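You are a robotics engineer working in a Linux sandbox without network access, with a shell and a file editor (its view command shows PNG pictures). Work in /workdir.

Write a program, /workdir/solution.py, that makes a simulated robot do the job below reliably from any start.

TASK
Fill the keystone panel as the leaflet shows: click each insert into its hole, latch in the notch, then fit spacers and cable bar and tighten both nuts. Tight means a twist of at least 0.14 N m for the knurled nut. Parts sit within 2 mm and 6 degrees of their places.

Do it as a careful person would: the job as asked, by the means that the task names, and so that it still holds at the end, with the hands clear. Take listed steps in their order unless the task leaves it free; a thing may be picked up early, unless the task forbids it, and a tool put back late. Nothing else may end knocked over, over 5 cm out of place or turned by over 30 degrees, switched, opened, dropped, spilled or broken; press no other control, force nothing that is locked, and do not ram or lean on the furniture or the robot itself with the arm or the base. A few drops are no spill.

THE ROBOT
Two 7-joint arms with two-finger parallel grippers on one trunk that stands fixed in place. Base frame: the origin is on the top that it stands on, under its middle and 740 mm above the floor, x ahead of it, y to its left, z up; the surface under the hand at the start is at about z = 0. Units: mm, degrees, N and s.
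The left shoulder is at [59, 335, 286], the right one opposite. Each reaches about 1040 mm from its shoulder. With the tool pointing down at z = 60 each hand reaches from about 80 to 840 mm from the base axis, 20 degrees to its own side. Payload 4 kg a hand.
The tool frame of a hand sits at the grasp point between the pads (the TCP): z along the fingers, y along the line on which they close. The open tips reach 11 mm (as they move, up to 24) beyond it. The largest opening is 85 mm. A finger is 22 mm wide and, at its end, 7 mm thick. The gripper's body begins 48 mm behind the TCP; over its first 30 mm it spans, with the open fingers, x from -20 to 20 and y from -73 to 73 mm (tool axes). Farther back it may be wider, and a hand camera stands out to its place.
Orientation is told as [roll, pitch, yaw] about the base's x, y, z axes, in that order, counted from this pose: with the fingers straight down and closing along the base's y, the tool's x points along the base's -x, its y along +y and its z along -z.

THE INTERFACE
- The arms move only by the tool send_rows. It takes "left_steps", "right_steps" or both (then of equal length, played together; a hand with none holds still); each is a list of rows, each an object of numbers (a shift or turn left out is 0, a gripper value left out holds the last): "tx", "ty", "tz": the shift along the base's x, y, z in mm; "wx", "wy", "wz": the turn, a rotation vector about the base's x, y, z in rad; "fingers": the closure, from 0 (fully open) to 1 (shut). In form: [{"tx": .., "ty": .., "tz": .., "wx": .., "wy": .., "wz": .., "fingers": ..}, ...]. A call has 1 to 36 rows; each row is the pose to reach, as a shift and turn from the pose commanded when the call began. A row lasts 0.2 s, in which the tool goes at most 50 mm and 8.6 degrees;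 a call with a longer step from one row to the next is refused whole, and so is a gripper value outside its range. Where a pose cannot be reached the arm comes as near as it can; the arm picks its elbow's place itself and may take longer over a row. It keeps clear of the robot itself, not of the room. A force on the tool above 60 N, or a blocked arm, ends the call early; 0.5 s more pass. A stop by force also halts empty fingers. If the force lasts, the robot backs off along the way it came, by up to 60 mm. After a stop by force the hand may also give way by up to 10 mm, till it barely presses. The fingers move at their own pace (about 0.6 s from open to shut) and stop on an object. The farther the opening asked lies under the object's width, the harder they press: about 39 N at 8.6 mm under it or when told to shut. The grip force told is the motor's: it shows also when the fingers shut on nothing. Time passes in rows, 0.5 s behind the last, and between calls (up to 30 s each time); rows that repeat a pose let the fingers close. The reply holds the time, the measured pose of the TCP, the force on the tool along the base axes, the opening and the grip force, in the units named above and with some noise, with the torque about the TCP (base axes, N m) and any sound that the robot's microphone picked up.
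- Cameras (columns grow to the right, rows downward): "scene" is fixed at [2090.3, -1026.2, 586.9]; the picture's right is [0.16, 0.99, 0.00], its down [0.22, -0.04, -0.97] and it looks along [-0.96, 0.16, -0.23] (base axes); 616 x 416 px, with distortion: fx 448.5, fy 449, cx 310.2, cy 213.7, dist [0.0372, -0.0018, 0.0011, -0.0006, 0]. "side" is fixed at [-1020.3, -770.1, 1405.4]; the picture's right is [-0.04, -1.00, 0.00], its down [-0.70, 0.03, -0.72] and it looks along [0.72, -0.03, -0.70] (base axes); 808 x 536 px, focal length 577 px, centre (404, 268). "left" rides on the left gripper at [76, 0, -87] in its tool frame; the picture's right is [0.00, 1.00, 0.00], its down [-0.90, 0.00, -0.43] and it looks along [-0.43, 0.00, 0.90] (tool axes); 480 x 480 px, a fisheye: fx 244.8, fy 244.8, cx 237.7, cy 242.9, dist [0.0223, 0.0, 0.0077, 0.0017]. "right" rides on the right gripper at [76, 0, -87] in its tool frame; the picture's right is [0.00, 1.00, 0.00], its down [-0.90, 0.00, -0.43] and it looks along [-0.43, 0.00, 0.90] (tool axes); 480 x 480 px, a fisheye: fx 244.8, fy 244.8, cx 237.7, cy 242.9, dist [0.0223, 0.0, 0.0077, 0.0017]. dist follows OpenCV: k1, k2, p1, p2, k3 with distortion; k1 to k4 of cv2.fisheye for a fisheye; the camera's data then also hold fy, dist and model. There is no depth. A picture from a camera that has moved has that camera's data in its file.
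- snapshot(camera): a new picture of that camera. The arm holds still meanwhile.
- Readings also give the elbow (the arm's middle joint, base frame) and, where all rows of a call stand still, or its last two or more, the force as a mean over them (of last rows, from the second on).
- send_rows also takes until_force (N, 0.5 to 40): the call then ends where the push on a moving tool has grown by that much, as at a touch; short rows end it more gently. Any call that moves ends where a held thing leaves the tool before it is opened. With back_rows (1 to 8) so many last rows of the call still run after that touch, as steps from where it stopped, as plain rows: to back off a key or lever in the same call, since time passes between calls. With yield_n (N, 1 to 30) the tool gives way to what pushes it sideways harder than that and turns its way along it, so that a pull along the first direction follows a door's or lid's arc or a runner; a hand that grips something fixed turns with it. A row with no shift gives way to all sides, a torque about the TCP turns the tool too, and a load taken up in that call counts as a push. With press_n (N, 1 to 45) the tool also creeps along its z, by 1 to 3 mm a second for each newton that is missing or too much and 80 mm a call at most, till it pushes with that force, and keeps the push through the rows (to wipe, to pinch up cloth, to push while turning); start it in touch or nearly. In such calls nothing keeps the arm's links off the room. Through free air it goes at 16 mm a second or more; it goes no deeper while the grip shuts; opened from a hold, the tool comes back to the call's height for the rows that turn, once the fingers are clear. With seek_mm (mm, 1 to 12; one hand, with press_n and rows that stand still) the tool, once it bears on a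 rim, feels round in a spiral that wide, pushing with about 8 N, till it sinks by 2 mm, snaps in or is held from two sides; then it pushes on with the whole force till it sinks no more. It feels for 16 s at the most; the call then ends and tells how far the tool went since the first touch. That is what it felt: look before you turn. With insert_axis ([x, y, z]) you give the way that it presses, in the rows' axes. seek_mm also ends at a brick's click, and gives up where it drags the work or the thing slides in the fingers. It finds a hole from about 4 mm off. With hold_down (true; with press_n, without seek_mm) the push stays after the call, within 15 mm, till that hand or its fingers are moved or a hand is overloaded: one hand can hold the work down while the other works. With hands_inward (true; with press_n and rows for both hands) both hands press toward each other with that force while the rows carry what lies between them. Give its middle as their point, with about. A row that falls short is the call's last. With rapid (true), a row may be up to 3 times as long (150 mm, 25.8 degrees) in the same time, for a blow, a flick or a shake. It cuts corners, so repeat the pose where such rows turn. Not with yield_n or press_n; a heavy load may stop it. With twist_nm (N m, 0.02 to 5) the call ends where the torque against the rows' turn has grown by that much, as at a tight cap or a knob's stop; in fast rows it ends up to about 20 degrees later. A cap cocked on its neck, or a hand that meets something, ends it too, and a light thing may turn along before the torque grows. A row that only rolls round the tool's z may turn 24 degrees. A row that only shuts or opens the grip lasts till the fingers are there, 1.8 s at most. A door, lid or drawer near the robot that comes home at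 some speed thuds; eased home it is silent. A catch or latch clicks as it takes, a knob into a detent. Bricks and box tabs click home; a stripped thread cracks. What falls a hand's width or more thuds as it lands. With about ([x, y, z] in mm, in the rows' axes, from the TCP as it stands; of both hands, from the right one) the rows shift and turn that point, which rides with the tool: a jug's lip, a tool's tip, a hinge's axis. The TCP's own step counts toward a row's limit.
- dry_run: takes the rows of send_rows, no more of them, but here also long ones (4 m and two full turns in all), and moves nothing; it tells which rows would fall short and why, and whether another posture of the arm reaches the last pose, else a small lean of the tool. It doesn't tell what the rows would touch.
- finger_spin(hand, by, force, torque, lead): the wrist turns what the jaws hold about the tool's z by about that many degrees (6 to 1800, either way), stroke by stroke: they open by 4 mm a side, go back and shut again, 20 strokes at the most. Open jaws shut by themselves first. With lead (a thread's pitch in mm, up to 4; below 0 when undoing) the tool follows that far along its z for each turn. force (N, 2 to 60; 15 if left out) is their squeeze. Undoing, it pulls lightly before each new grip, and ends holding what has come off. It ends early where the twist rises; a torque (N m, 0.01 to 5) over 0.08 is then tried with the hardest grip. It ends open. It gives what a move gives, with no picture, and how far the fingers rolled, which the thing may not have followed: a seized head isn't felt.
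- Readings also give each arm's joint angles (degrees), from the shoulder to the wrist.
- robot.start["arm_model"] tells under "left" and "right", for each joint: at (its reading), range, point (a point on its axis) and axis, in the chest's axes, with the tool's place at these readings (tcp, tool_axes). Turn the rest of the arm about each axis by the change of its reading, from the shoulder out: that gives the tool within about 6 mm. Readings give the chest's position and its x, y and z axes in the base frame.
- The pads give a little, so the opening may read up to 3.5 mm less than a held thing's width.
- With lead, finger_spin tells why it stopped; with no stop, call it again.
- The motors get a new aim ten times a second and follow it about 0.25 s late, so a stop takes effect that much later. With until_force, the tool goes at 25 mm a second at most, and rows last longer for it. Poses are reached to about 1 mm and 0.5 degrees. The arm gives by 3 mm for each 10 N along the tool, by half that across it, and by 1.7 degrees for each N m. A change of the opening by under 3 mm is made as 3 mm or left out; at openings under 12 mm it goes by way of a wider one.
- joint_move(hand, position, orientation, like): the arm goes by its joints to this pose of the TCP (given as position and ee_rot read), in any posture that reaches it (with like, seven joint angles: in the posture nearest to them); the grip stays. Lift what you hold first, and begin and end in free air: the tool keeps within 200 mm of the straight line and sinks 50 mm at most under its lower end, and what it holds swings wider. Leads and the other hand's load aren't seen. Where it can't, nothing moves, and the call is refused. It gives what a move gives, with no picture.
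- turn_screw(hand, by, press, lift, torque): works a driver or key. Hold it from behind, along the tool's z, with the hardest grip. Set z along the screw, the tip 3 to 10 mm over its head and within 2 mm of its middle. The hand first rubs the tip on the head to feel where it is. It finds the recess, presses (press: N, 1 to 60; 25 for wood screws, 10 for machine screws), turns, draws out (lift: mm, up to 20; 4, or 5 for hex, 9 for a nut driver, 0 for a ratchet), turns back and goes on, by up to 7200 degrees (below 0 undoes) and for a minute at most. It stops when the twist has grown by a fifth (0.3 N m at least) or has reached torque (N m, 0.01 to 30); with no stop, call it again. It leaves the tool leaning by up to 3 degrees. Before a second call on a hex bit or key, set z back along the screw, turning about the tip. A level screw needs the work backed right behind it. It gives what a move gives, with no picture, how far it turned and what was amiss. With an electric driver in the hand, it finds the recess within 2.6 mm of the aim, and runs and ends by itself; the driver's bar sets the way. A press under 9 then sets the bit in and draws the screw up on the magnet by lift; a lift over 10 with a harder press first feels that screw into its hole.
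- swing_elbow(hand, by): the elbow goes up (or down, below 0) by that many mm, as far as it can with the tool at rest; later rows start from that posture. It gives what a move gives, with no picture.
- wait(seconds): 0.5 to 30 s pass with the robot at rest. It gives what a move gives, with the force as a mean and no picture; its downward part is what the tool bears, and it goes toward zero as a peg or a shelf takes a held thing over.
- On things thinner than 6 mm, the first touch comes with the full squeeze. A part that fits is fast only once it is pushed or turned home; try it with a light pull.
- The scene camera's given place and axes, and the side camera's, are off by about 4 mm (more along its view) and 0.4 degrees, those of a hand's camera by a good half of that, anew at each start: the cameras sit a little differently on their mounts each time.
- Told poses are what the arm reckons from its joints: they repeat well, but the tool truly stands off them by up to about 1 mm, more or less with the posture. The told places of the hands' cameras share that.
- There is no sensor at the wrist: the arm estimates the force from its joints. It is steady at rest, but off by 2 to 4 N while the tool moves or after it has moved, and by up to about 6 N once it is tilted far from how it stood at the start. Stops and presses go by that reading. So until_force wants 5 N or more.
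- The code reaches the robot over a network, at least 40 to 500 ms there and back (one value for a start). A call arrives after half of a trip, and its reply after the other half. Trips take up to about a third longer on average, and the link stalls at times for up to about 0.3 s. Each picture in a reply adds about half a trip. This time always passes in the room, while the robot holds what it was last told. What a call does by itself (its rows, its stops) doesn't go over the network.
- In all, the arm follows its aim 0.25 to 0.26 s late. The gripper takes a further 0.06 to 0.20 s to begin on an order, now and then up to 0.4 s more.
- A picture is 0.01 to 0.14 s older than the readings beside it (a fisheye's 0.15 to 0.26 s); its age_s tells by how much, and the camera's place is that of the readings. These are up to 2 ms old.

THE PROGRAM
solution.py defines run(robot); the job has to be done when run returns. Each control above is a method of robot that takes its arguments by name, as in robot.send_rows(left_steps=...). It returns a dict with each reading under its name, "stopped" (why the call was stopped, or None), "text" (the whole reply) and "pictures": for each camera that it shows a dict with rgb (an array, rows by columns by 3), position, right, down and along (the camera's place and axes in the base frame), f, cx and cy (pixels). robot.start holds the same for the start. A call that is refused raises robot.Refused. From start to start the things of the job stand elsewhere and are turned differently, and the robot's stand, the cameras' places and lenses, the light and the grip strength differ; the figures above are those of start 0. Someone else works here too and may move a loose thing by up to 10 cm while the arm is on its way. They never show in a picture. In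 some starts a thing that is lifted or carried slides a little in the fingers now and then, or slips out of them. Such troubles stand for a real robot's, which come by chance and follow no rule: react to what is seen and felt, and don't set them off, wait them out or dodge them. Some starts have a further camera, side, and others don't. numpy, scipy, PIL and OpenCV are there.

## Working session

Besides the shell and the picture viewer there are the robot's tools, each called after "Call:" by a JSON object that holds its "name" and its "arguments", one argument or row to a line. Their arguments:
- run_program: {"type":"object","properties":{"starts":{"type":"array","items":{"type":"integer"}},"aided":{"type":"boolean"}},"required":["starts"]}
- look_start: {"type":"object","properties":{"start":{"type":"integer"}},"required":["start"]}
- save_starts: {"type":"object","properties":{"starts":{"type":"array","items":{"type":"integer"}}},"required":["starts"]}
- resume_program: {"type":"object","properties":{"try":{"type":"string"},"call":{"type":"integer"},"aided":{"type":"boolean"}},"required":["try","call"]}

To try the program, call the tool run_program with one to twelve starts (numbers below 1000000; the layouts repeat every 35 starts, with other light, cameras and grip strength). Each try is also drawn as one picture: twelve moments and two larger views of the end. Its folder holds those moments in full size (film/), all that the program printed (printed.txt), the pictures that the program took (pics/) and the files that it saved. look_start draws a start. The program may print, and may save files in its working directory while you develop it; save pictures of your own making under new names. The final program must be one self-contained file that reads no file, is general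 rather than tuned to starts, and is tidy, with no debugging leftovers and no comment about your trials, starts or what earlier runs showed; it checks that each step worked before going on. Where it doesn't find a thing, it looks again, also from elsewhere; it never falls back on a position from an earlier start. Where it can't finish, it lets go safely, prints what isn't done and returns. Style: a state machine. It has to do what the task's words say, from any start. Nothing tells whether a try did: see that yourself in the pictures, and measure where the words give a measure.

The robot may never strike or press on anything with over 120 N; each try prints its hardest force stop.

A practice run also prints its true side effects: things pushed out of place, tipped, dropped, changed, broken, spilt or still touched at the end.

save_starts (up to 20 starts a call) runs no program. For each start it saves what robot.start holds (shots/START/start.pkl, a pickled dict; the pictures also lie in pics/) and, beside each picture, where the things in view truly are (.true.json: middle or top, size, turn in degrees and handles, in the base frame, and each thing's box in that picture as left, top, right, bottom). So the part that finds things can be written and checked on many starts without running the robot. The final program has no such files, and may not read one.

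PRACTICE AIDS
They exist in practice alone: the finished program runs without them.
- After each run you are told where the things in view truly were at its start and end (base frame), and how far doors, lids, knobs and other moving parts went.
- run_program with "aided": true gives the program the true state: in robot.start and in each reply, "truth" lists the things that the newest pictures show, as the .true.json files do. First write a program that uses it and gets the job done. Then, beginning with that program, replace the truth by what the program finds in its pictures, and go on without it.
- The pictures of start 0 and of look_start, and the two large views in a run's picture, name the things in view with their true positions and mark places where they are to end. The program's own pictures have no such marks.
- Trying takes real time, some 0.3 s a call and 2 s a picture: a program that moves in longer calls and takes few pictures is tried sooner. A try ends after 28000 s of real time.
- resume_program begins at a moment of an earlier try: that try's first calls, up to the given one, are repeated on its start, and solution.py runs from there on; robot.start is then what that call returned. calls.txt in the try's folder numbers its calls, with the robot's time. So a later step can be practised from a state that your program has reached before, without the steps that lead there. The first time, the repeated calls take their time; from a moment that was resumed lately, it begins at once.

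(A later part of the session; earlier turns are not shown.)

View /workdir/pics/m.png

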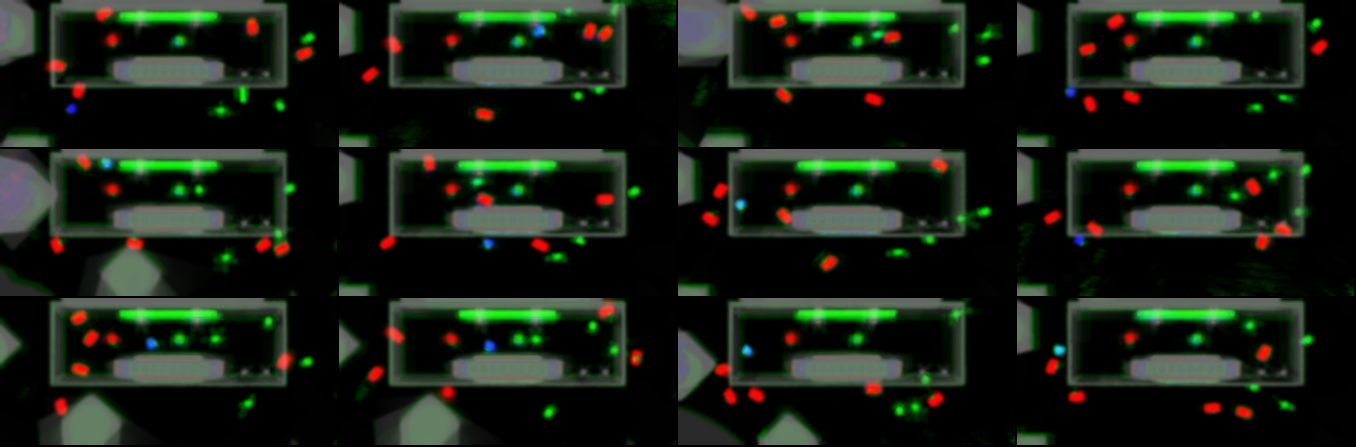

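```bash
cd /workdir; ls; wc -l src/*; cat src/00_geometry.py src/10_fixture.py src/12_shapes.py
```

```text
dev
pics
runs
shots
solution.py
src
start0
summ.py
summ.txt
  134 src/00_geometry.py
   46 src/10_fixture.py
  159 src/12_shapes.py
  109 src/20_camera.py
   77 src/22_fitting.py
   40 src/24_panel.py
  129 src/26_parts.py
   35 src/28_survey.py
  232 src/40_arm.py
  961 total
"""Fills the keystone panel: eight inserts, two spacers, the cable bar and two knurled nuts.

Units are mm, degrees and N. The panel frame has its origin on the table under the middle of the row
of holes, x along the row from hole 1 to hole 8 and y away from the notches. A hand's stance is
(x, y, z, yaw, tilt): its fingers always close horizontally, and a positive tilt turns its camera upward.
"""
import itertools
from dataclasses import dataclass, field, replace

import cv2
import numpy as np
from scipy.spatial.transform import Rotation


# ---------------------------------------------------------------- geometry

UP = np.array([0.0, 0.0, 1.0])


def wrap(angle):
    return (angle + 180.0) % 360.0 - 180.0


def unit(vectors):
    vectors = np.asarray(vectors, float)
    return vectors / np.maximum(np.linalg.norm(vectors, axis=-1, keepdims=True), 1e-9)


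def dot(a, b):
    return np.sum(a * b, axis=-1)


def angle_between(a, b):
    return np.degrees(np.arccos(np.clip(dot(unit(a), unit(b)), -1, 1)))


def heading(vectors):
    return np.degrees(np.arctan2(vectors[..., 1], vectors[..., 0]))


def turn(x=0.0, y=0.0, z=0.0):
    """The rotation about x, then y, then z."""
    return Rotation.from_euler("xyz", [x, y, z], degrees=True).as_matrix()


def grid(*axes):
    """All combinations of the given values, one to a row."""
    return np.stack(np.meshgrid(*axes, indexing="ij"), -1).reshape(-1, len(axes)).astype(float)


class Pose:
    """A rigid placement: the columns of R are its axes and p is its origin."""

    def __init__(self, R=np.eye(3), p=(0, 0, 0)):
        self.R, self.p = np.asarray(R, float), np.asarray(p, float)

    def __call__(self, points):
        return np.asarray(points, float) @ self.R.T + self.p

    def __matmul__(self, other):
        return Pose(self.R @ other.R, self(other.p))

    @property
    def inverse(self):
        return Pose(self.R.T, -self.R.T @ self.p)

    @property
    def yaw(self):
        return heading(self.R[:, 0])

    def nudged(self, step, pivot=(0, 0, 0)):
        """Shifted by step[:3] and turned about a point of its own by step[3:], both in the outer axes."""
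        R = Rotation.from_rotvec(np.radians(step[3:])).as_matrix() @ self.R
        return Pose(R, self(pivot) + step[:3] - R @ pivot)

    def angle_to(self, other):
        return np.degrees(Rotation.from_matrix(self.R @ other.R.T).magnitude())


class Box:
    """A box given by its spans along the axes of a frame."""

    def __init__(self, xs, ys, zs, frame=Pose()):
        low, high = np.sort([xs, ys, zs]).T
        self.pose, self.half = frame @ Pose(p=(low + high) / 2), (high - low) / 2

    def placed(self, frame):
        return Box(*zip(-self.half, self.half), frame @ self.pose)

    def corners(self):
        return self.pose(grid((-1, 1), (-1, 1), (-1, 1)) * self.half)

    def pieces(self, size):
        """The corners of pieces that are no larger than the size."""
        counts = np.ceil(2 * self.half / size).astype(int)
        cells = grid(*map(range, counts))[:, None] + grid((0, 1), (0, 1), (0, 1))
        return self.pose((2 * cells / counts - 1) * self.half)

    def skin(self, spacing):
        """Points all over the surface."""
        points = grid(*[np.linspace(-1, 1, int(np.ceil(2 * h / spacing)) + 1) for h in self.half])
        return self.pose(points[np.abs(points).max(1) == 1] * self.half)


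class Room:
    """Boxes that the hand has to keep clear of."""

    def __init__(self, boxes):
        self.axes = np.array([box.pose.R for box in boxes], np.float32)
        self.middle = np.array([box.pose.p for box in boxes], np.float32)
        self.half = np.array([box.half for box in boxes], np.float32)
        self.span = np.einsum("kij,kj->ki", np.abs(self.axes), self.half)

    def distance(self, points, limit=30.0):
        """Each point's distance from the nearest box up to the limit, negative inside of one."""
        points = np.asarray(points, np.float32)
        flat = points.reshape(-1, 3)
        result = np.full(len(flat), limit, np.float32)
        low, high = self.middle - self.span - limit, self.middle + self.span + limit
        for k in np.flatnonzero((low < flat.max(0)).all(1) & (high > flat.min(0)).all(1)):
            near = np.flatnonzero(flat[:, 2] < high[k, 2])
            x, y, z = np.abs(self.axes[k].T @ (flat[near] - self.middle[k]).T) - self.half[k][:, None]
            outside = np.sqrt(np.maximum(x, 0) ** 2 + np.maximum(y, 0) ** 2 + np.maximum(z, 0) ** 2)
            result[near] = np.minimum(result[near], outside + np.minimum(np.maximum(np.maximum(x, y), z), 0))
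        return result.reshape(points.shape[:-1])

    def hide(self, eye, points):
        """Which of the points are hidden from the eye."""
        starts = np.einsum("kji,kj->ki", self.axes, eye - self.middle)[:, :, None]
        rates = self.axes.transpose(0, 2, 1) @ (points - eye).T.astype(np.float32)
        rates[rates == 0] = 1e-9
        middle, half = -starts / rates, np.abs(self.half[:, :, None] / rates)
        entry, leaving = (middle - half).max(1), (middle + half).min(1)
        return ((entry < leaving) & (entry < 0.985) & (leaving > 0)).any(0)


# ---------------------------------------------------------------- the work board and what stands round it

BOARD_TOP = 14.0
BOARD_XS, BOARD_YS = (-290, 290), (-38, 162)
PLATE_TOP, FRAME_TOP, STUD_TOP = 16.0, 24.0, 68.0
HOLE_XS = 24.0 * (np.arange(8) - 3.5)
STUD_XS = (-112.0, 112.0)
BAR_REST = (0.0, 136.0, 23.0)

ROBOT_BOXES = [Box((-55, 72), (-55, 55), (0, 110)), Box((-35, 35), (-35, 35), (0, 1500)),
               Box((10, 110), (-380, -280), (0, 340)), Box((10, 110), (280, 380), (0, 340))]
TABLE = Box((-2000, 2000), (-2000, 2000), (-100, 0))
LEAFLET = Box((-265, 235), (0, 300), (0, 300), Pose(turn(x=-27), (0, 168, 0)))
HOLDER = [Box((-82, 82), (22.8 * side, 29 * side), (0, 24)) for side in (-1, 1)] \
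    + [Box((127.5 * side, 134 * side), (-16, 16), (0, 24)) for side in (-1, 1)] \
    + [Box((65.5 * side, 74.5 * side), (116, 156), (0, 23)) for side in (-1, 1)]
PANEL = [Box((-127, 127), (-22, 22), (0, PLATE_TOP)), Box((-100, 100), (-19, 15.2), (0, FRAME_TOP))] \
    + [Box((x - 2.5, x + 2.5), (-2.5, 2.5), (0, STUD_TOP)) for x in STUD_XS]
PEGS = [Box((x - 3, x + 3), (-13, -7), (0, 29)) for x in (190, 245)]
BOARD = Box(BOARD_XS, BOARD_YS, (0, BOARD_TOP))


def fixed_boxes(panel):
    """Everything that stays where it is, in the base frame."""
    return [TABLE] + ROBOT_BOXES + [box.placed(panel) for box in [BOARD, LEAFLET] + HOLDER + PANEL + PEGS]


def ground_height(panel, points):
    """The height of the board or the table under the points."""
    x, y, _ = np.moveaxis(panel.inverse(points), -1, 0)
    return BOARD_TOP * ((BOARD_XS[0] < x) & (x < BOARD_XS[1]) & (BOARD_YS[0] < y) & (y < BOARD_YS[1]))


def scenery(panel):
    """What may be taken for a part in a picture, as pieces with their paints; None stands for any paint."""
    rim = [Box((x - 0.3, x + 0.3), BOARD_YS, (11, BOARD_TOP)) for x in BOARD_XS] \
        + [Box(BOARD_XS, (y - 0.3, y + 0.3), (11, BOARD_TOP)) for y in BOARD_YS]
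    gap = [Box((x - 0.3, x + 0.3), BOARD_YS, (0, 11)) for x in BOARD_XS] \
        + [Box(BOARD_XS, (y - 0.3, y + 0.3), (0, 11)) for y in BOARD_YS]
    sheet = Box((-265, 235), (0, 1), (0, 300), Pose(turn(x=-27), (0, 172, 0)))
    groups = [(HOLDER, ("orange",)), (PANEL + PEGS, ("black", "pale", "metal")), (rim, ("pale", "metal")),
              (gap, ("black",)), ([sheet], None)]
    return [(np.vstack([box.placed(panel).pieces(45) for box in boxes]), paints) for boxes, paints in groups] \
        + [(np.vstack([box.pieces(80) for box in ROBOT_BOXES]), ("black", "pale", "metal"))]


# ---------------------------------------------------------------- what things look like

# A colour is (lightness, red against green, blue against green): logarithms, counted from the board's.
# A paint is a lightness range, a tint and how far the tint may stray; shade pales a tint toward the board's.
PAINTS = {
    "board": ((-1.0, 0.5), (0.0, 0.0), 0.035), "wood": ((-0.9, 0.7), (0.26, -0.2), 0.055),
    "blue": ((-1.2, 0.1), (-0.33, 0.65), 0.16), "green": ((-1.3, 0.1), (-0.57, -0.66), 0.16),
    "yellow": ((-1.0, 0.3), (0.3, -1.3), 0.16), "orange": ((-1.1, 0.2), (0.82, -0.65), 0.13),
    "red": ((-1.4, 0.0), (1.19, 0.0), 0.16), "purple": ((-1.1, 0.2), (0.61, 0.78), 0.16),
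    "gold": ((-1.0, 0.3), (0.38, -0.75), 0.13), "black": ((-3.0, -0.65), (0.1, 0.05), 0.07),
    "pale": ((-0.5, 0.9), (0.11, 0.0), 0.055), "cream": ((-0.4, 0.9), (0.12, 0.0), 0.055),
    "metal": ((-0.4, 0.9), (0.1, 0.04), 0.05), "mirror": ((-0.8, 0.7), (0.15, -0.05), 0.11),
    "hole": ((-3.0, -0.3), (0.08, 0.0), 0.1), "bore": ((-3.0, -0.7), (0.14, 0.0), 0.12),
}
TELLING = {"mirror": 0.3, "bore": 4.0, "hole": 2.0}


def likeness(colours, paint):
    """How well each colour fits the paint, from 0 to 1."""
    (darkest, lightest), tint, stray = PAINTS[paint]
    tint, light = np.array(tint, np.float32), colours[..., 0]
    depth = np.clip(colours[..., 1:] @ tint / max(tint @ tint, 1e-6), 0.65 if stray > 0.125 else 1.0, 1.3)
    off = ((colours[..., 1] - depth * tint[0]) ** 2 + (colours[..., 2] - depth * tint[1]) ** 2) / stray ** 2
    return np.exp(-0.5 * (off + (np.maximum(np.maximum(darkest - light, light - lightest), 0) / 0.15) ** 2))


class Prism:
    """A convex outline, counterclockwise, drawn out along z."""

    def __init__(self, outline, zs, paint):
        self.outline, self.zs, self.paint = np.array(outline, float), zs, paint
        self.sides = np.roll(self.outline, -1, 0) - self.outline
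        walls = unit(np.c_[self.sides[:, 1], -self.sides[:, 0], np.zeros(len(outline))])
        self.normals = np.vstack([walls, -UP, UP])
        self.offsets = np.r_[dot(walls[:, :2], self.outline), -zs[0], zs[1]]

    def edges(self, spacing):
        """Yields points on the edges: place, direction and the normals of the two faces that meet there."""
        def shares(length):
            count = max(1, round(length / spacing))
            return (np.arange(count) + 0.5) / count
        low, high = self.zs
        for k, (corner, side) in enumerate(zip(self.outline, self.sides)):
            for z, end in ((low, -UP), (high, UP)) if high - low > 0.5 else ((high, UP), (low, -UP))[:1 + (low < 0)]:
                for share in shares(np.linalg.norm(side)):
                    yield np.r_[corner + share * side, z], np.r_[side, 0], self.normals[k], end
            for share in shares(high - low) if high - low > 0.5 else ():
                yield np.r_[corner, low + share * (high - low)], UP, self.normals[:-2][k - 1], self.normals[k]


def block(xs, ys, zs, paint):
    (left, right), (front, back) = sorted(xs), sorted(ys)
    return Prism([(left, front), (right, front), (right, back), (left, back)], zs, paint)


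def disc(radius, zs, paint, x=0.0, sides=20):
    angles = np.arange(sides) * 2 * np.pi / sides
    return Prism(np.c_[x + radius * np.cos(angles), radius * np.sin(angles)], zs, paint)


class Shape:
    """Painted prisms, with points on their edges."""

    def __init__(self, prisms, spacing=1.6):
        self.prisms = prisms
        self.normals = np.vstack([prism.normals for prism in prisms] + [np.zeros(3)])
        self.paints = np.array([prism.paint for prism in prisms for _ in prism.normals] + [""])
        self.palette = set(self.paints_at(Pose())[:-1])
        edges = np.array([edge for prism in prisms for edge in prism.edges(spacing)])
        self.points, self.directions, self.faces = edges[:, 0], unit(edges[:, 1]), edges[:, 2:]

    def paints_at(self, pose):
        """The faces' paints: bare steel looks grey where it faces up, and mirrors the ground elsewhere."""
        steel = np.where(self.normals @ pose.R[2] > 0.45, "metal", "mirror")
        return np.where(self.paints == "steel", steel, self.paints)

    def cast(self, eye, rays):
        """The depth and the face at which each ray first meets the shape; -1 is the face of a miss."""
        depth, face, first = np.full(len(rays), np.inf), np.full(len(rays), -1), 0
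        for prism in self.prisms:
            rates = prism.normals @ rays.T
            rates[rates == 0] = 1e-9
            hits = (prism.offsets - prism.normals @ eye)[:, None] / rates
            entries = np.where(rates < 0, hits, -np.inf)
            entry = entries.max(0)
            nearer = (entry < np.where(rates > 0, hits, np.inf).min(0)) & (entry < depth) & (entry > 0)
            depth[nearer], face[nearer] = entry[nearer], first + entries[:, nearer].argmax(0)
            first += len(prism.normals)
        return depth, face

    def outline(self, pose, eye):
        """The edge points seen from the eye: places, ways across the edge, paints on either side, weights."""
        eye = pose.inverse(eye)
        facing = dot(self.faces, (eye - self.points)[:, None]) > 0
        smooth = dot(self.faces[:, 0], self.faces[:, 1]) > 0.8
        seen = np.where(smooth, facing.sum(1) == 1, facing.any(1))
        points, sights = self.points[seen], self.points[seen] - eye
        across = unit(np.cross(self.directions[seen], sights))
        depths, faces = self.cast(eye, unit(np.vstack([sights - 0.25 * across, sights + 0.25 * across])))
        depths, faces = depths.reshape(2, -1), faces.reshape(2, -1)
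        paints = self.paints_at(pose)[faces]
        crease = dot(*self.normals[faces]) < 0.8
        weights = np.where(paints[0] != paints[1], 1.0, 0.4 * crease)
        weights *= np.where((paints == "mirror").any(0) & (paints == "").any(0), 0.4, 1.0) + (paints == "bore").any(0)
        keep = (np.abs(depths.min(0) - np.linalg.norm(sights, axis=1)) < 2.5) & (weights > 0)
        return pose(points[keep]), across[keep] @ pose.R.T, paints[:, keep], weights[keep]


def insert_shape(paint, height, latch_paint, extras):
    """An insert stands on its nose at the origin, with its latch toward -y."""
    return Shape([block((-7, 7), (-8, 8), (0, 8.5), paint), block((-8.3, 8.3), (-9.8, 9.8), (8.5, height), paint),
                  block((-3.8, 3.8), (-12.3, -9.8), (8.5, 20.5), latch_paint)] + extras)


def jack_shape(paint):
    teeth = [block((4.7 * side, 8.3 * side), (-9.8, 9.8), (29.6, 33.8), paint) for side in (-1, 1)]
    return insert_shape(paint, 29.6, "pale", teeth + [block((-5.5, 5.5), (-3.8, 4.2), (-0.05, 0), "black")])


COAX = insert_shape("pale", 22, "black", [disc(5.6, (22, 25), "gold", sides=6), disc(4.6, (25, 34), "gold", sides=14),
                                          disc(3.4, (34, 34.05), "pale", sides=14)])
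BLANK = insert_shape("black", 22, "pale", [])
SPACER = Shape([disc(7, (0, 40), "cream"), disc(3.1, (-0.05, 0), "hole", sides=12),
                disc(3.1, (40, 40.05), "hole", sides=12)])
NUT = Shape([disc(5, (0, 5), "steel", sides=16), disc(9.3, (5, 15), "steel", sides=28),
             disc(2.5, (-0.05, 0), "bore", sides=12), disc(2.5, (15, 15.05), "bore", sides=12)])
BAR = Shape([block((-122, 122), (-8, 8), (0, 6), "metal")]
            + [disc(3.3, (6, 6.05), "hole", x=x, sides=12) for x in STUD_XS], spacing=4)
FRAME = Shape([block((-127, 127), (-22, 22), (PLATE_TOP - 0.1, PLATE_TOP), "black"),
               block((-100.1, 100.1), (-19, 15.2), (FRAME_TOP - 0.1, FRAME_TOP), "pale")]
              + [block((115.5 * a, 124 * a), (13 * b, 19 * b), (PLATE_TOP, PLATE_TOP + 0.02), "board")
                 for a in (-1, 1) for b in (-1, 1)]
              + [block((x - w, x + w), ys, (FRAME_TOP, FRAME_TOP + 0.02), "hole")
                 for x in HOLE_XS for w, ys in ((7.35, (-8.07, 8.07)), (4, (-10.8, -8.07)))], spacing=4)


@dataclass(frozen=True)
class Kind:
    """A sort of loose part. Its z runs from the end that goes down, and its body is centred on z."""
    name: str
    shape: Shape
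    paint: str
    size: tuple
    is_round: bool = False

    @property
    def middle(self):
        return np.array([0, 0, self.size[2] / 2])


INSERTS = [Kind(f"{paint} jack", jack_shape(paint), paint, (16.6, 20, 34))
           for paint in ("blue", "green", "yellow", "orange", "red", "purple")]
INSERTS.insert(3, Kind("coax coupler", COAX, "pale", (16.6, 20, 34)))
INSERTS.append(Kind("blanking insert", BLANK, "black", (16.6, 20, 22)))
SPACER_KIND = Kind("spacer", SPACER, "cream", (14, 14, 40), True)
NUT_KIND = Kind("nut", NUT, "metal", (20, 20, 15), True)
BAR_KIND = Kind("cable bar", BAR, "metal", (244, 16, 6))
```

```bash
cd /workdir; cat src/20_camera.py src/22_fitting.py src/24_panel.py
```

```text
# ---------------------------------------------------------------- pictures

PITCH = np.radians(25.5)
CAMERA_MOUNT = Pose([[0, -np.cos(PITCH), -np.sin(PITCH)], [1, 0, 0], [0, -np.sin(PITCH), np.cos(PITCH)]],
                    (75.7, 0, -87.1))
OPEN_GAP, TIP = 85.0, 24.2
TO_COLOUR = np.array([[1 / 3, 1, 0], [1 / 3, -1, -1], [1 / 3, 0, 1]], np.float32)
WOOD = np.array([0.18, 0.25, -0.19])


def tip_length(gap):
    return np.interp(gap, (21, 34, 60, 85), (TIP, 23.2, 19.0, 11.3))


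def finger_boxes(gap, tip):
    """The fingers in the tool frame, from the tips back to the hand."""
    inner = gap / 2
    return [Box((-width, width), (side * inner, side * (inner + depth)), zs)
            for width, depth, zs in ((11, 7, (tip - 9, tip)), (11, 13.5, (tip - 34, tip - 9)),
                                     (16, 26, (tip - 52, tip - 32)), (20, min(45, 75 - inner), (-48, tip - 52)))
            for side in (-1, 1)]


def told_camera(picture):
    axes = np.column_stack([picture["right"], picture["down"], picture["along"]])
    return Pose(Rotation.from_matrix(axes).as_matrix(), picture["position"])


def pick(image, pixels):
    """The image's values at pixel positions of any shape."""
    flat = pixels.reshape(-1, 2).astype(np.float32)
    rows = np.pad(flat, ((0, -len(flat) % 256 + 256), (0, 0))).reshape(-1, 256, 2)
    values = cv2.remap(image, rows, None, cv2.INTER_LINEAR)
    return values.reshape(-1, *image.shape[2:])[:len(flat)].reshape(pixels.shape[:-1] + image.shape[2:])


class View:
    """A picture from a hand's fisheye camera, with the pose of the tool that it was taken from."""

    def __init__(self, picture, tool, mount, gap):
        self.rgb, self.tool, self.mount = np.ascontiguousarray(picture["rgb"]), tool, mount
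        self.focal = np.array([picture["f"], picture.get("fy", picture["f"])])
        self.centre = np.array([picture["cx"], picture["cy"]])
        self.bend = np.r_[np.asarray(picture["dist"], float)[::-1], 1.0]
        self.balance, self.scenery = np.zeros(3, np.float32), []
        self.free = cv2.circle(np.zeros(self.rgb.shape[:2], np.uint8), self.centre.astype(int).tolist(), 275, 255, -1)
        self.free[:2] = self.free[365:] = self.free[:, :2] = self.free[:, -2:] = 0
        for box in finger_boxes(gap, tip_length(gap)):
            hull = cv2.convexHull(self.project(tool(box.skin(12))).round().astype(np.int32))
            cv2.polylines(cv2.fillConvexPoly(self.free, hull, 0), [hull], True, 0, 7)

    @property
    def camera(self):
        return self.tool @ self.mount

    def project(self, points):
        q = self.camera.inverse(points)
        off_axis = np.hypot(q[..., 0], q[..., 1])
        angle = np.arctan2(off_axis, q[..., 2])
        scale = angle * np.polyval(self.bend, np.minimum(angle * angle, 2.0)) / np.maximum(off_axis, 1e-9)
        return self.centre + self.focal * q[..., :2] * scale[..., None]

    def shows(self, pixels):
        return pick(self.free, pixels) > 250

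    def colours(self, rgb):
        return np.log(rgb.astype(np.float32) + 8) @ TO_COLOUR - self.balance

    def sample(self, points):
        """The colours at the points, and which of them are in sight."""
        pixels = self.project(points)
        return self.colours(pick(self.rgb, pixels)), self.shows(pixels)

    def balanced(self, panel):
        """Takes the board and the table as the measure of exposure and colour cast."""
        points = panel(grid(np.arange(-360, 361, 12), np.arange(-130, 161, 12), [0]))
        points[:, 2] = ground_height(panel, points)
        self.balance[:] = 0
        colours, seen = self.sample(points)
        seen &= angle_between(self.camera.p - points, UP) < 60
        if seen.sum() > 20:
            self.balance[:] = np.median((colours - WOOD * (points[:, 2:] == 0))[seen], axis=0)
        self.scenery = [(self.mask(pieces), paints) for pieces, paints in scenery(panel)]
        return self

    def mask(self, pieces):
        """Where the pieces show in the picture."""
        mask = np.zeros_like(self.free)
        ahead = (self.camera.inverse(pieces)[..., 2] > 0).all(1)
        for corners in self.project(pieces[ahead]).round().astype(np.int32):
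            cv2.fillConvexPoly(mask, cv2.convexHull(corners), 255)
        return cv2.dilate(mask, np.ones((5, 5), np.uint8))

    def gains(self, points, paints):
        """For each paint: the logarithm of the odds that it shows at the points rather than the background."""
        pixels = self.project(points)
        colours, seen = self.colours(pick(self.rgb, pixels)), self.shows(pixels)
        background = np.maximum(np.maximum(likeness(colours, "board"), likeness(colours, "wood")), 0.08)
        covered = np.zeros(seen.shape, bool)
        for mask, own_paints in self.scenery:
            inside = pick(mask, pixels) > 127
            covered |= inside
            for paint in own_paints or [None]:
                background[inside] = np.maximum(background[inside], likeness(colours[inside], paint) if paint else 1)
        gains = {paint: np.clip(np.log((likeness(colours, paint) + 0.02) / background), -1.5, 1.5) for paint in paints}
        return {paint: np.where(covered, np.maximum(gain, -0.3), gain) * seen * TELLING.get(paint, 1)
                for paint, gain in gains.items()}, seen


# ---------------------------------------------------------------- fitting shapes to pictures

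class Evidence:
    """For each edge point of a posed shape: how much the picture looks like that edge, at steps across it."""

    def __init__(self, view, shape, pose, reach, screens, pivot=(0, 0, 0)):
        eye = view.camera.p
        points, across, paints, weights = shape.outline(pose, eye)
        pixels = view.project(points)
        keep = view.shows(pixels)
        if screens is not None:
            keep &= ~screens.hide(eye, points)
        points, across, paints, pixels = points[keep], across[keep], paints[:, keep], pixels[keep]
        self.weights, self.offsets = weights[keep], np.arange(-reach, reach + 0.1, 0.5)

        rates = (view.project(points[:, None] + 0.1 * np.eye(3)) - pixels[:, None]) * 10
        along = np.einsum("nij,ni->nj", rates, np.cross(across, points - eye))
        normals = unit(along[:, ::-1] * [1, -1])
        gradients = dot(rates, normals[:, None])
        sign = np.sign(dot(gradients, across))[:, None]
        normals, gradients = normals * sign, gradients * sign
        self.by_pose = np.hstack([gradients, np.radians(np.cross(points - pose(pivot), gradients))])
        self.by_mount = -np.hstack([gradients @ view.tool.R,
                                    np.radians(np.cross(points - eye, gradients)) @ view.tool.R])

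        lines = pixels[:, None] + normals[:, None] * np.arange(-reach - 2, reach + 2.1, 0.5)[:, None]
        rgb = pick(view.rgb, lines).astype(np.float32)
        before, after = (rgb[:, 1:-7] + rgb[:, 0:-8]) / 2, (rgb[:, 7:-1] + rgb[:, 8:]) / 2
        slope = np.linalg.norm(rgb[:, 5:-3] + rgb[:, 6:-2] - rgb[:, 3:-5] - rgb[:, 2:-6], axis=-1) / 3
        contrast = slope / (rgb[:, 4:-4].mean(-1) + 30)
        crest = slope / (cv2.dilate(slope, np.ones((1, 7))) + 1e-3) if len(slope) else slope
        self.profiles = contrast ** 2 / (contrast ** 2 + 0.07 ** 2) * crest ** 6 * view.shows(lines[:, 4:-4])
        for own, other, colours in zip(paints, paints[::-1], (view.colours(before), view.colours(after))):
            for paint in np.unique(paints[paints != ""]):
                self.profiles[own == paint] *= 0.25 + 0.75 * likeness(colours[own == paint], paint) ** 0.5
                outside = (own == "") & (other == paint) & (paint != "mirror")
                self.profiles[outside] *= 1 - 0.7 * likeness(colours[outside], paint)

    def support(self):
        """How well each edge point is borne out where it is."""
        return (self.profiles * np.exp(-0.5 * (self.offsets / 0.9) ** 2)).max(1, initial=0)


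def settle(evidence, rates, spreads, strayed, blurs):
    """The step that draws the edge points onto the edges, held back by how far each figure is expected to stray."""
    profiles, weights = np.vstack([e.profiles for e in evidence]), np.concatenate([e.weights for e in evidence])
    offsets, step, stiffness = evidence[0].offsets, np.zeros(len(spreads)), np.diag(1 / spreads ** 2)
    for blur in blurs:
        pulls = profiles * np.exp(-0.5 * ((offsets - (rates @ step)[:, None]) / blur) ** 2)
        mass = pulls.sum(1)
        trust = weights * mass / (mass + 0.5) / (1 + blur ** 2)
        aims = pulls @ offsets / (mass + 1e-9)
        step = np.linalg.solve((rates.T * trust) @ rates + stiffness, rates.T @ (trust * aims) - stiffness @ strayed)
    return step


def fit(views, shape, pose, spreads, reaches=(7, 4, 3), screens=None, pivot=(0, 0, 0), mount_spreads=None):
    """Moves the shape onto its edges in the views. With mount_spreads their camera's mount is fitted too."""
    spreads = np.r_[spreads, () if mount_spreads is None else mount_spreads]
    strayed = np.zeros(len(spreads))
    for reach in reaches:
        evidence = [Evidence(view, shape, pose, reach, screens, pivot) for view in views]
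        rates = np.vstack([np.hstack([e.by_pose, e.by_mount]) for e in evidence])[:, :len(spreads)]
        step = settle(evidence, rates, spreads, strayed, np.geomspace(reach / 2, 0.8, 10))
        pose, strayed = pose.nudged(step[:6], pivot), strayed + step
        for view in views if mount_spreads is not None else ():
            view.mount = view.mount.nudged(step[6:])
    return pose


def edge_support(views, shape, pose, screens=None):
    """The share of the shape's edges that the views bear out, and how many edge points are in sight."""
    evidence = [Evidence(view, shape, pose, 2, screens) for view in views]
    total = sum(e.weights.sum() for e in evidence)
    return sum(e.weights @ e.support() for e in evidence) / max(total, 1), total


# ---------------------------------------------------------------- finding the panel

def board_picture(scale):
    """The board from above, square and with the panel's origin in the middle."""
    size = int(720 / scale) | 1
    picture = np.full((size, size, 3), (190, 150, 105), np.uint8)
    for boxes, rgb in (([BOARD], (125, 135, 122)), (PANEL[:1], (45, 45, 45)), (HOLDER, (215, 95, 35)),
                       (PANEL[1:2], (215, 210, 200)),
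                       ([Box((x - 7, x + 7), (-8, 8), (0, 1)) for x in HOLE_XS], (70, 75, 70))):
        for box in boxes:
            corners = np.round(16 * (box.corners()[:, :2] / scale + size // 2)).astype(np.int32)
            cv2.fillConvexPoly(picture, cv2.convexHull(corners), rgb, cv2.LINE_AA, 4)
    return np.log(picture.astype(np.float32) + 8) @ TO_COLOUR


def local_contrast(colours, seen):
    """Colours counted from their surroundings, which takes out exposure and colour cast."""
    seen = seen.astype(np.float32)[..., None]
    around = cv2.GaussianBlur(colours * seen, (0, 0), 5) / (cv2.GaussianBlur(seen, (0, 0), 5)[..., None] + 1e-3)
    return np.clip((colours - around) * np.float32([1, 2, 2]), -0.6, 0.6) * seen


def spot_panel(view, scale=4.0):
    """The likeliest place of the panel in a picture from high up."""
    steps = np.arange(-160, 160) * scale
    points = grid(steps, steps, [20]).reshape(len(steps), -1, 3)[..., [1, 0, 2]] + [350, -200, 0]
    colours, seen = view.sample(points)
    contrast = local_contrast(colours, seen & (angle_between(view.camera.p - points, UP) < 58))
    model = board_picture(scale)
    model, middle = local_contrast(model, np.ones(model.shape[:2])), len(model) // 2
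    best = (-np.inf, None)
    for yaw in range(0, 360, 3):
        turned = cv2.warpAffine(model, cv2.getRotationMatrix2D((middle, middle), -yaw, 1), model.shape[:2])
        match = cv2.filter2D(contrast[..., 0], -1, turned[..., 0]) + cv2.filter2D(contrast[..., 1], -1, turned[..., 1]) \
            + cv2.filter2D(contrast[..., 2], -1, turned[..., 2])
        if match.max() > best[0]:
            best = (match.max(), Pose(turn(z=yaw), points.reshape(-1, 3)[match.argmax()] * [1, 1, 0]))
    return best[1]
```

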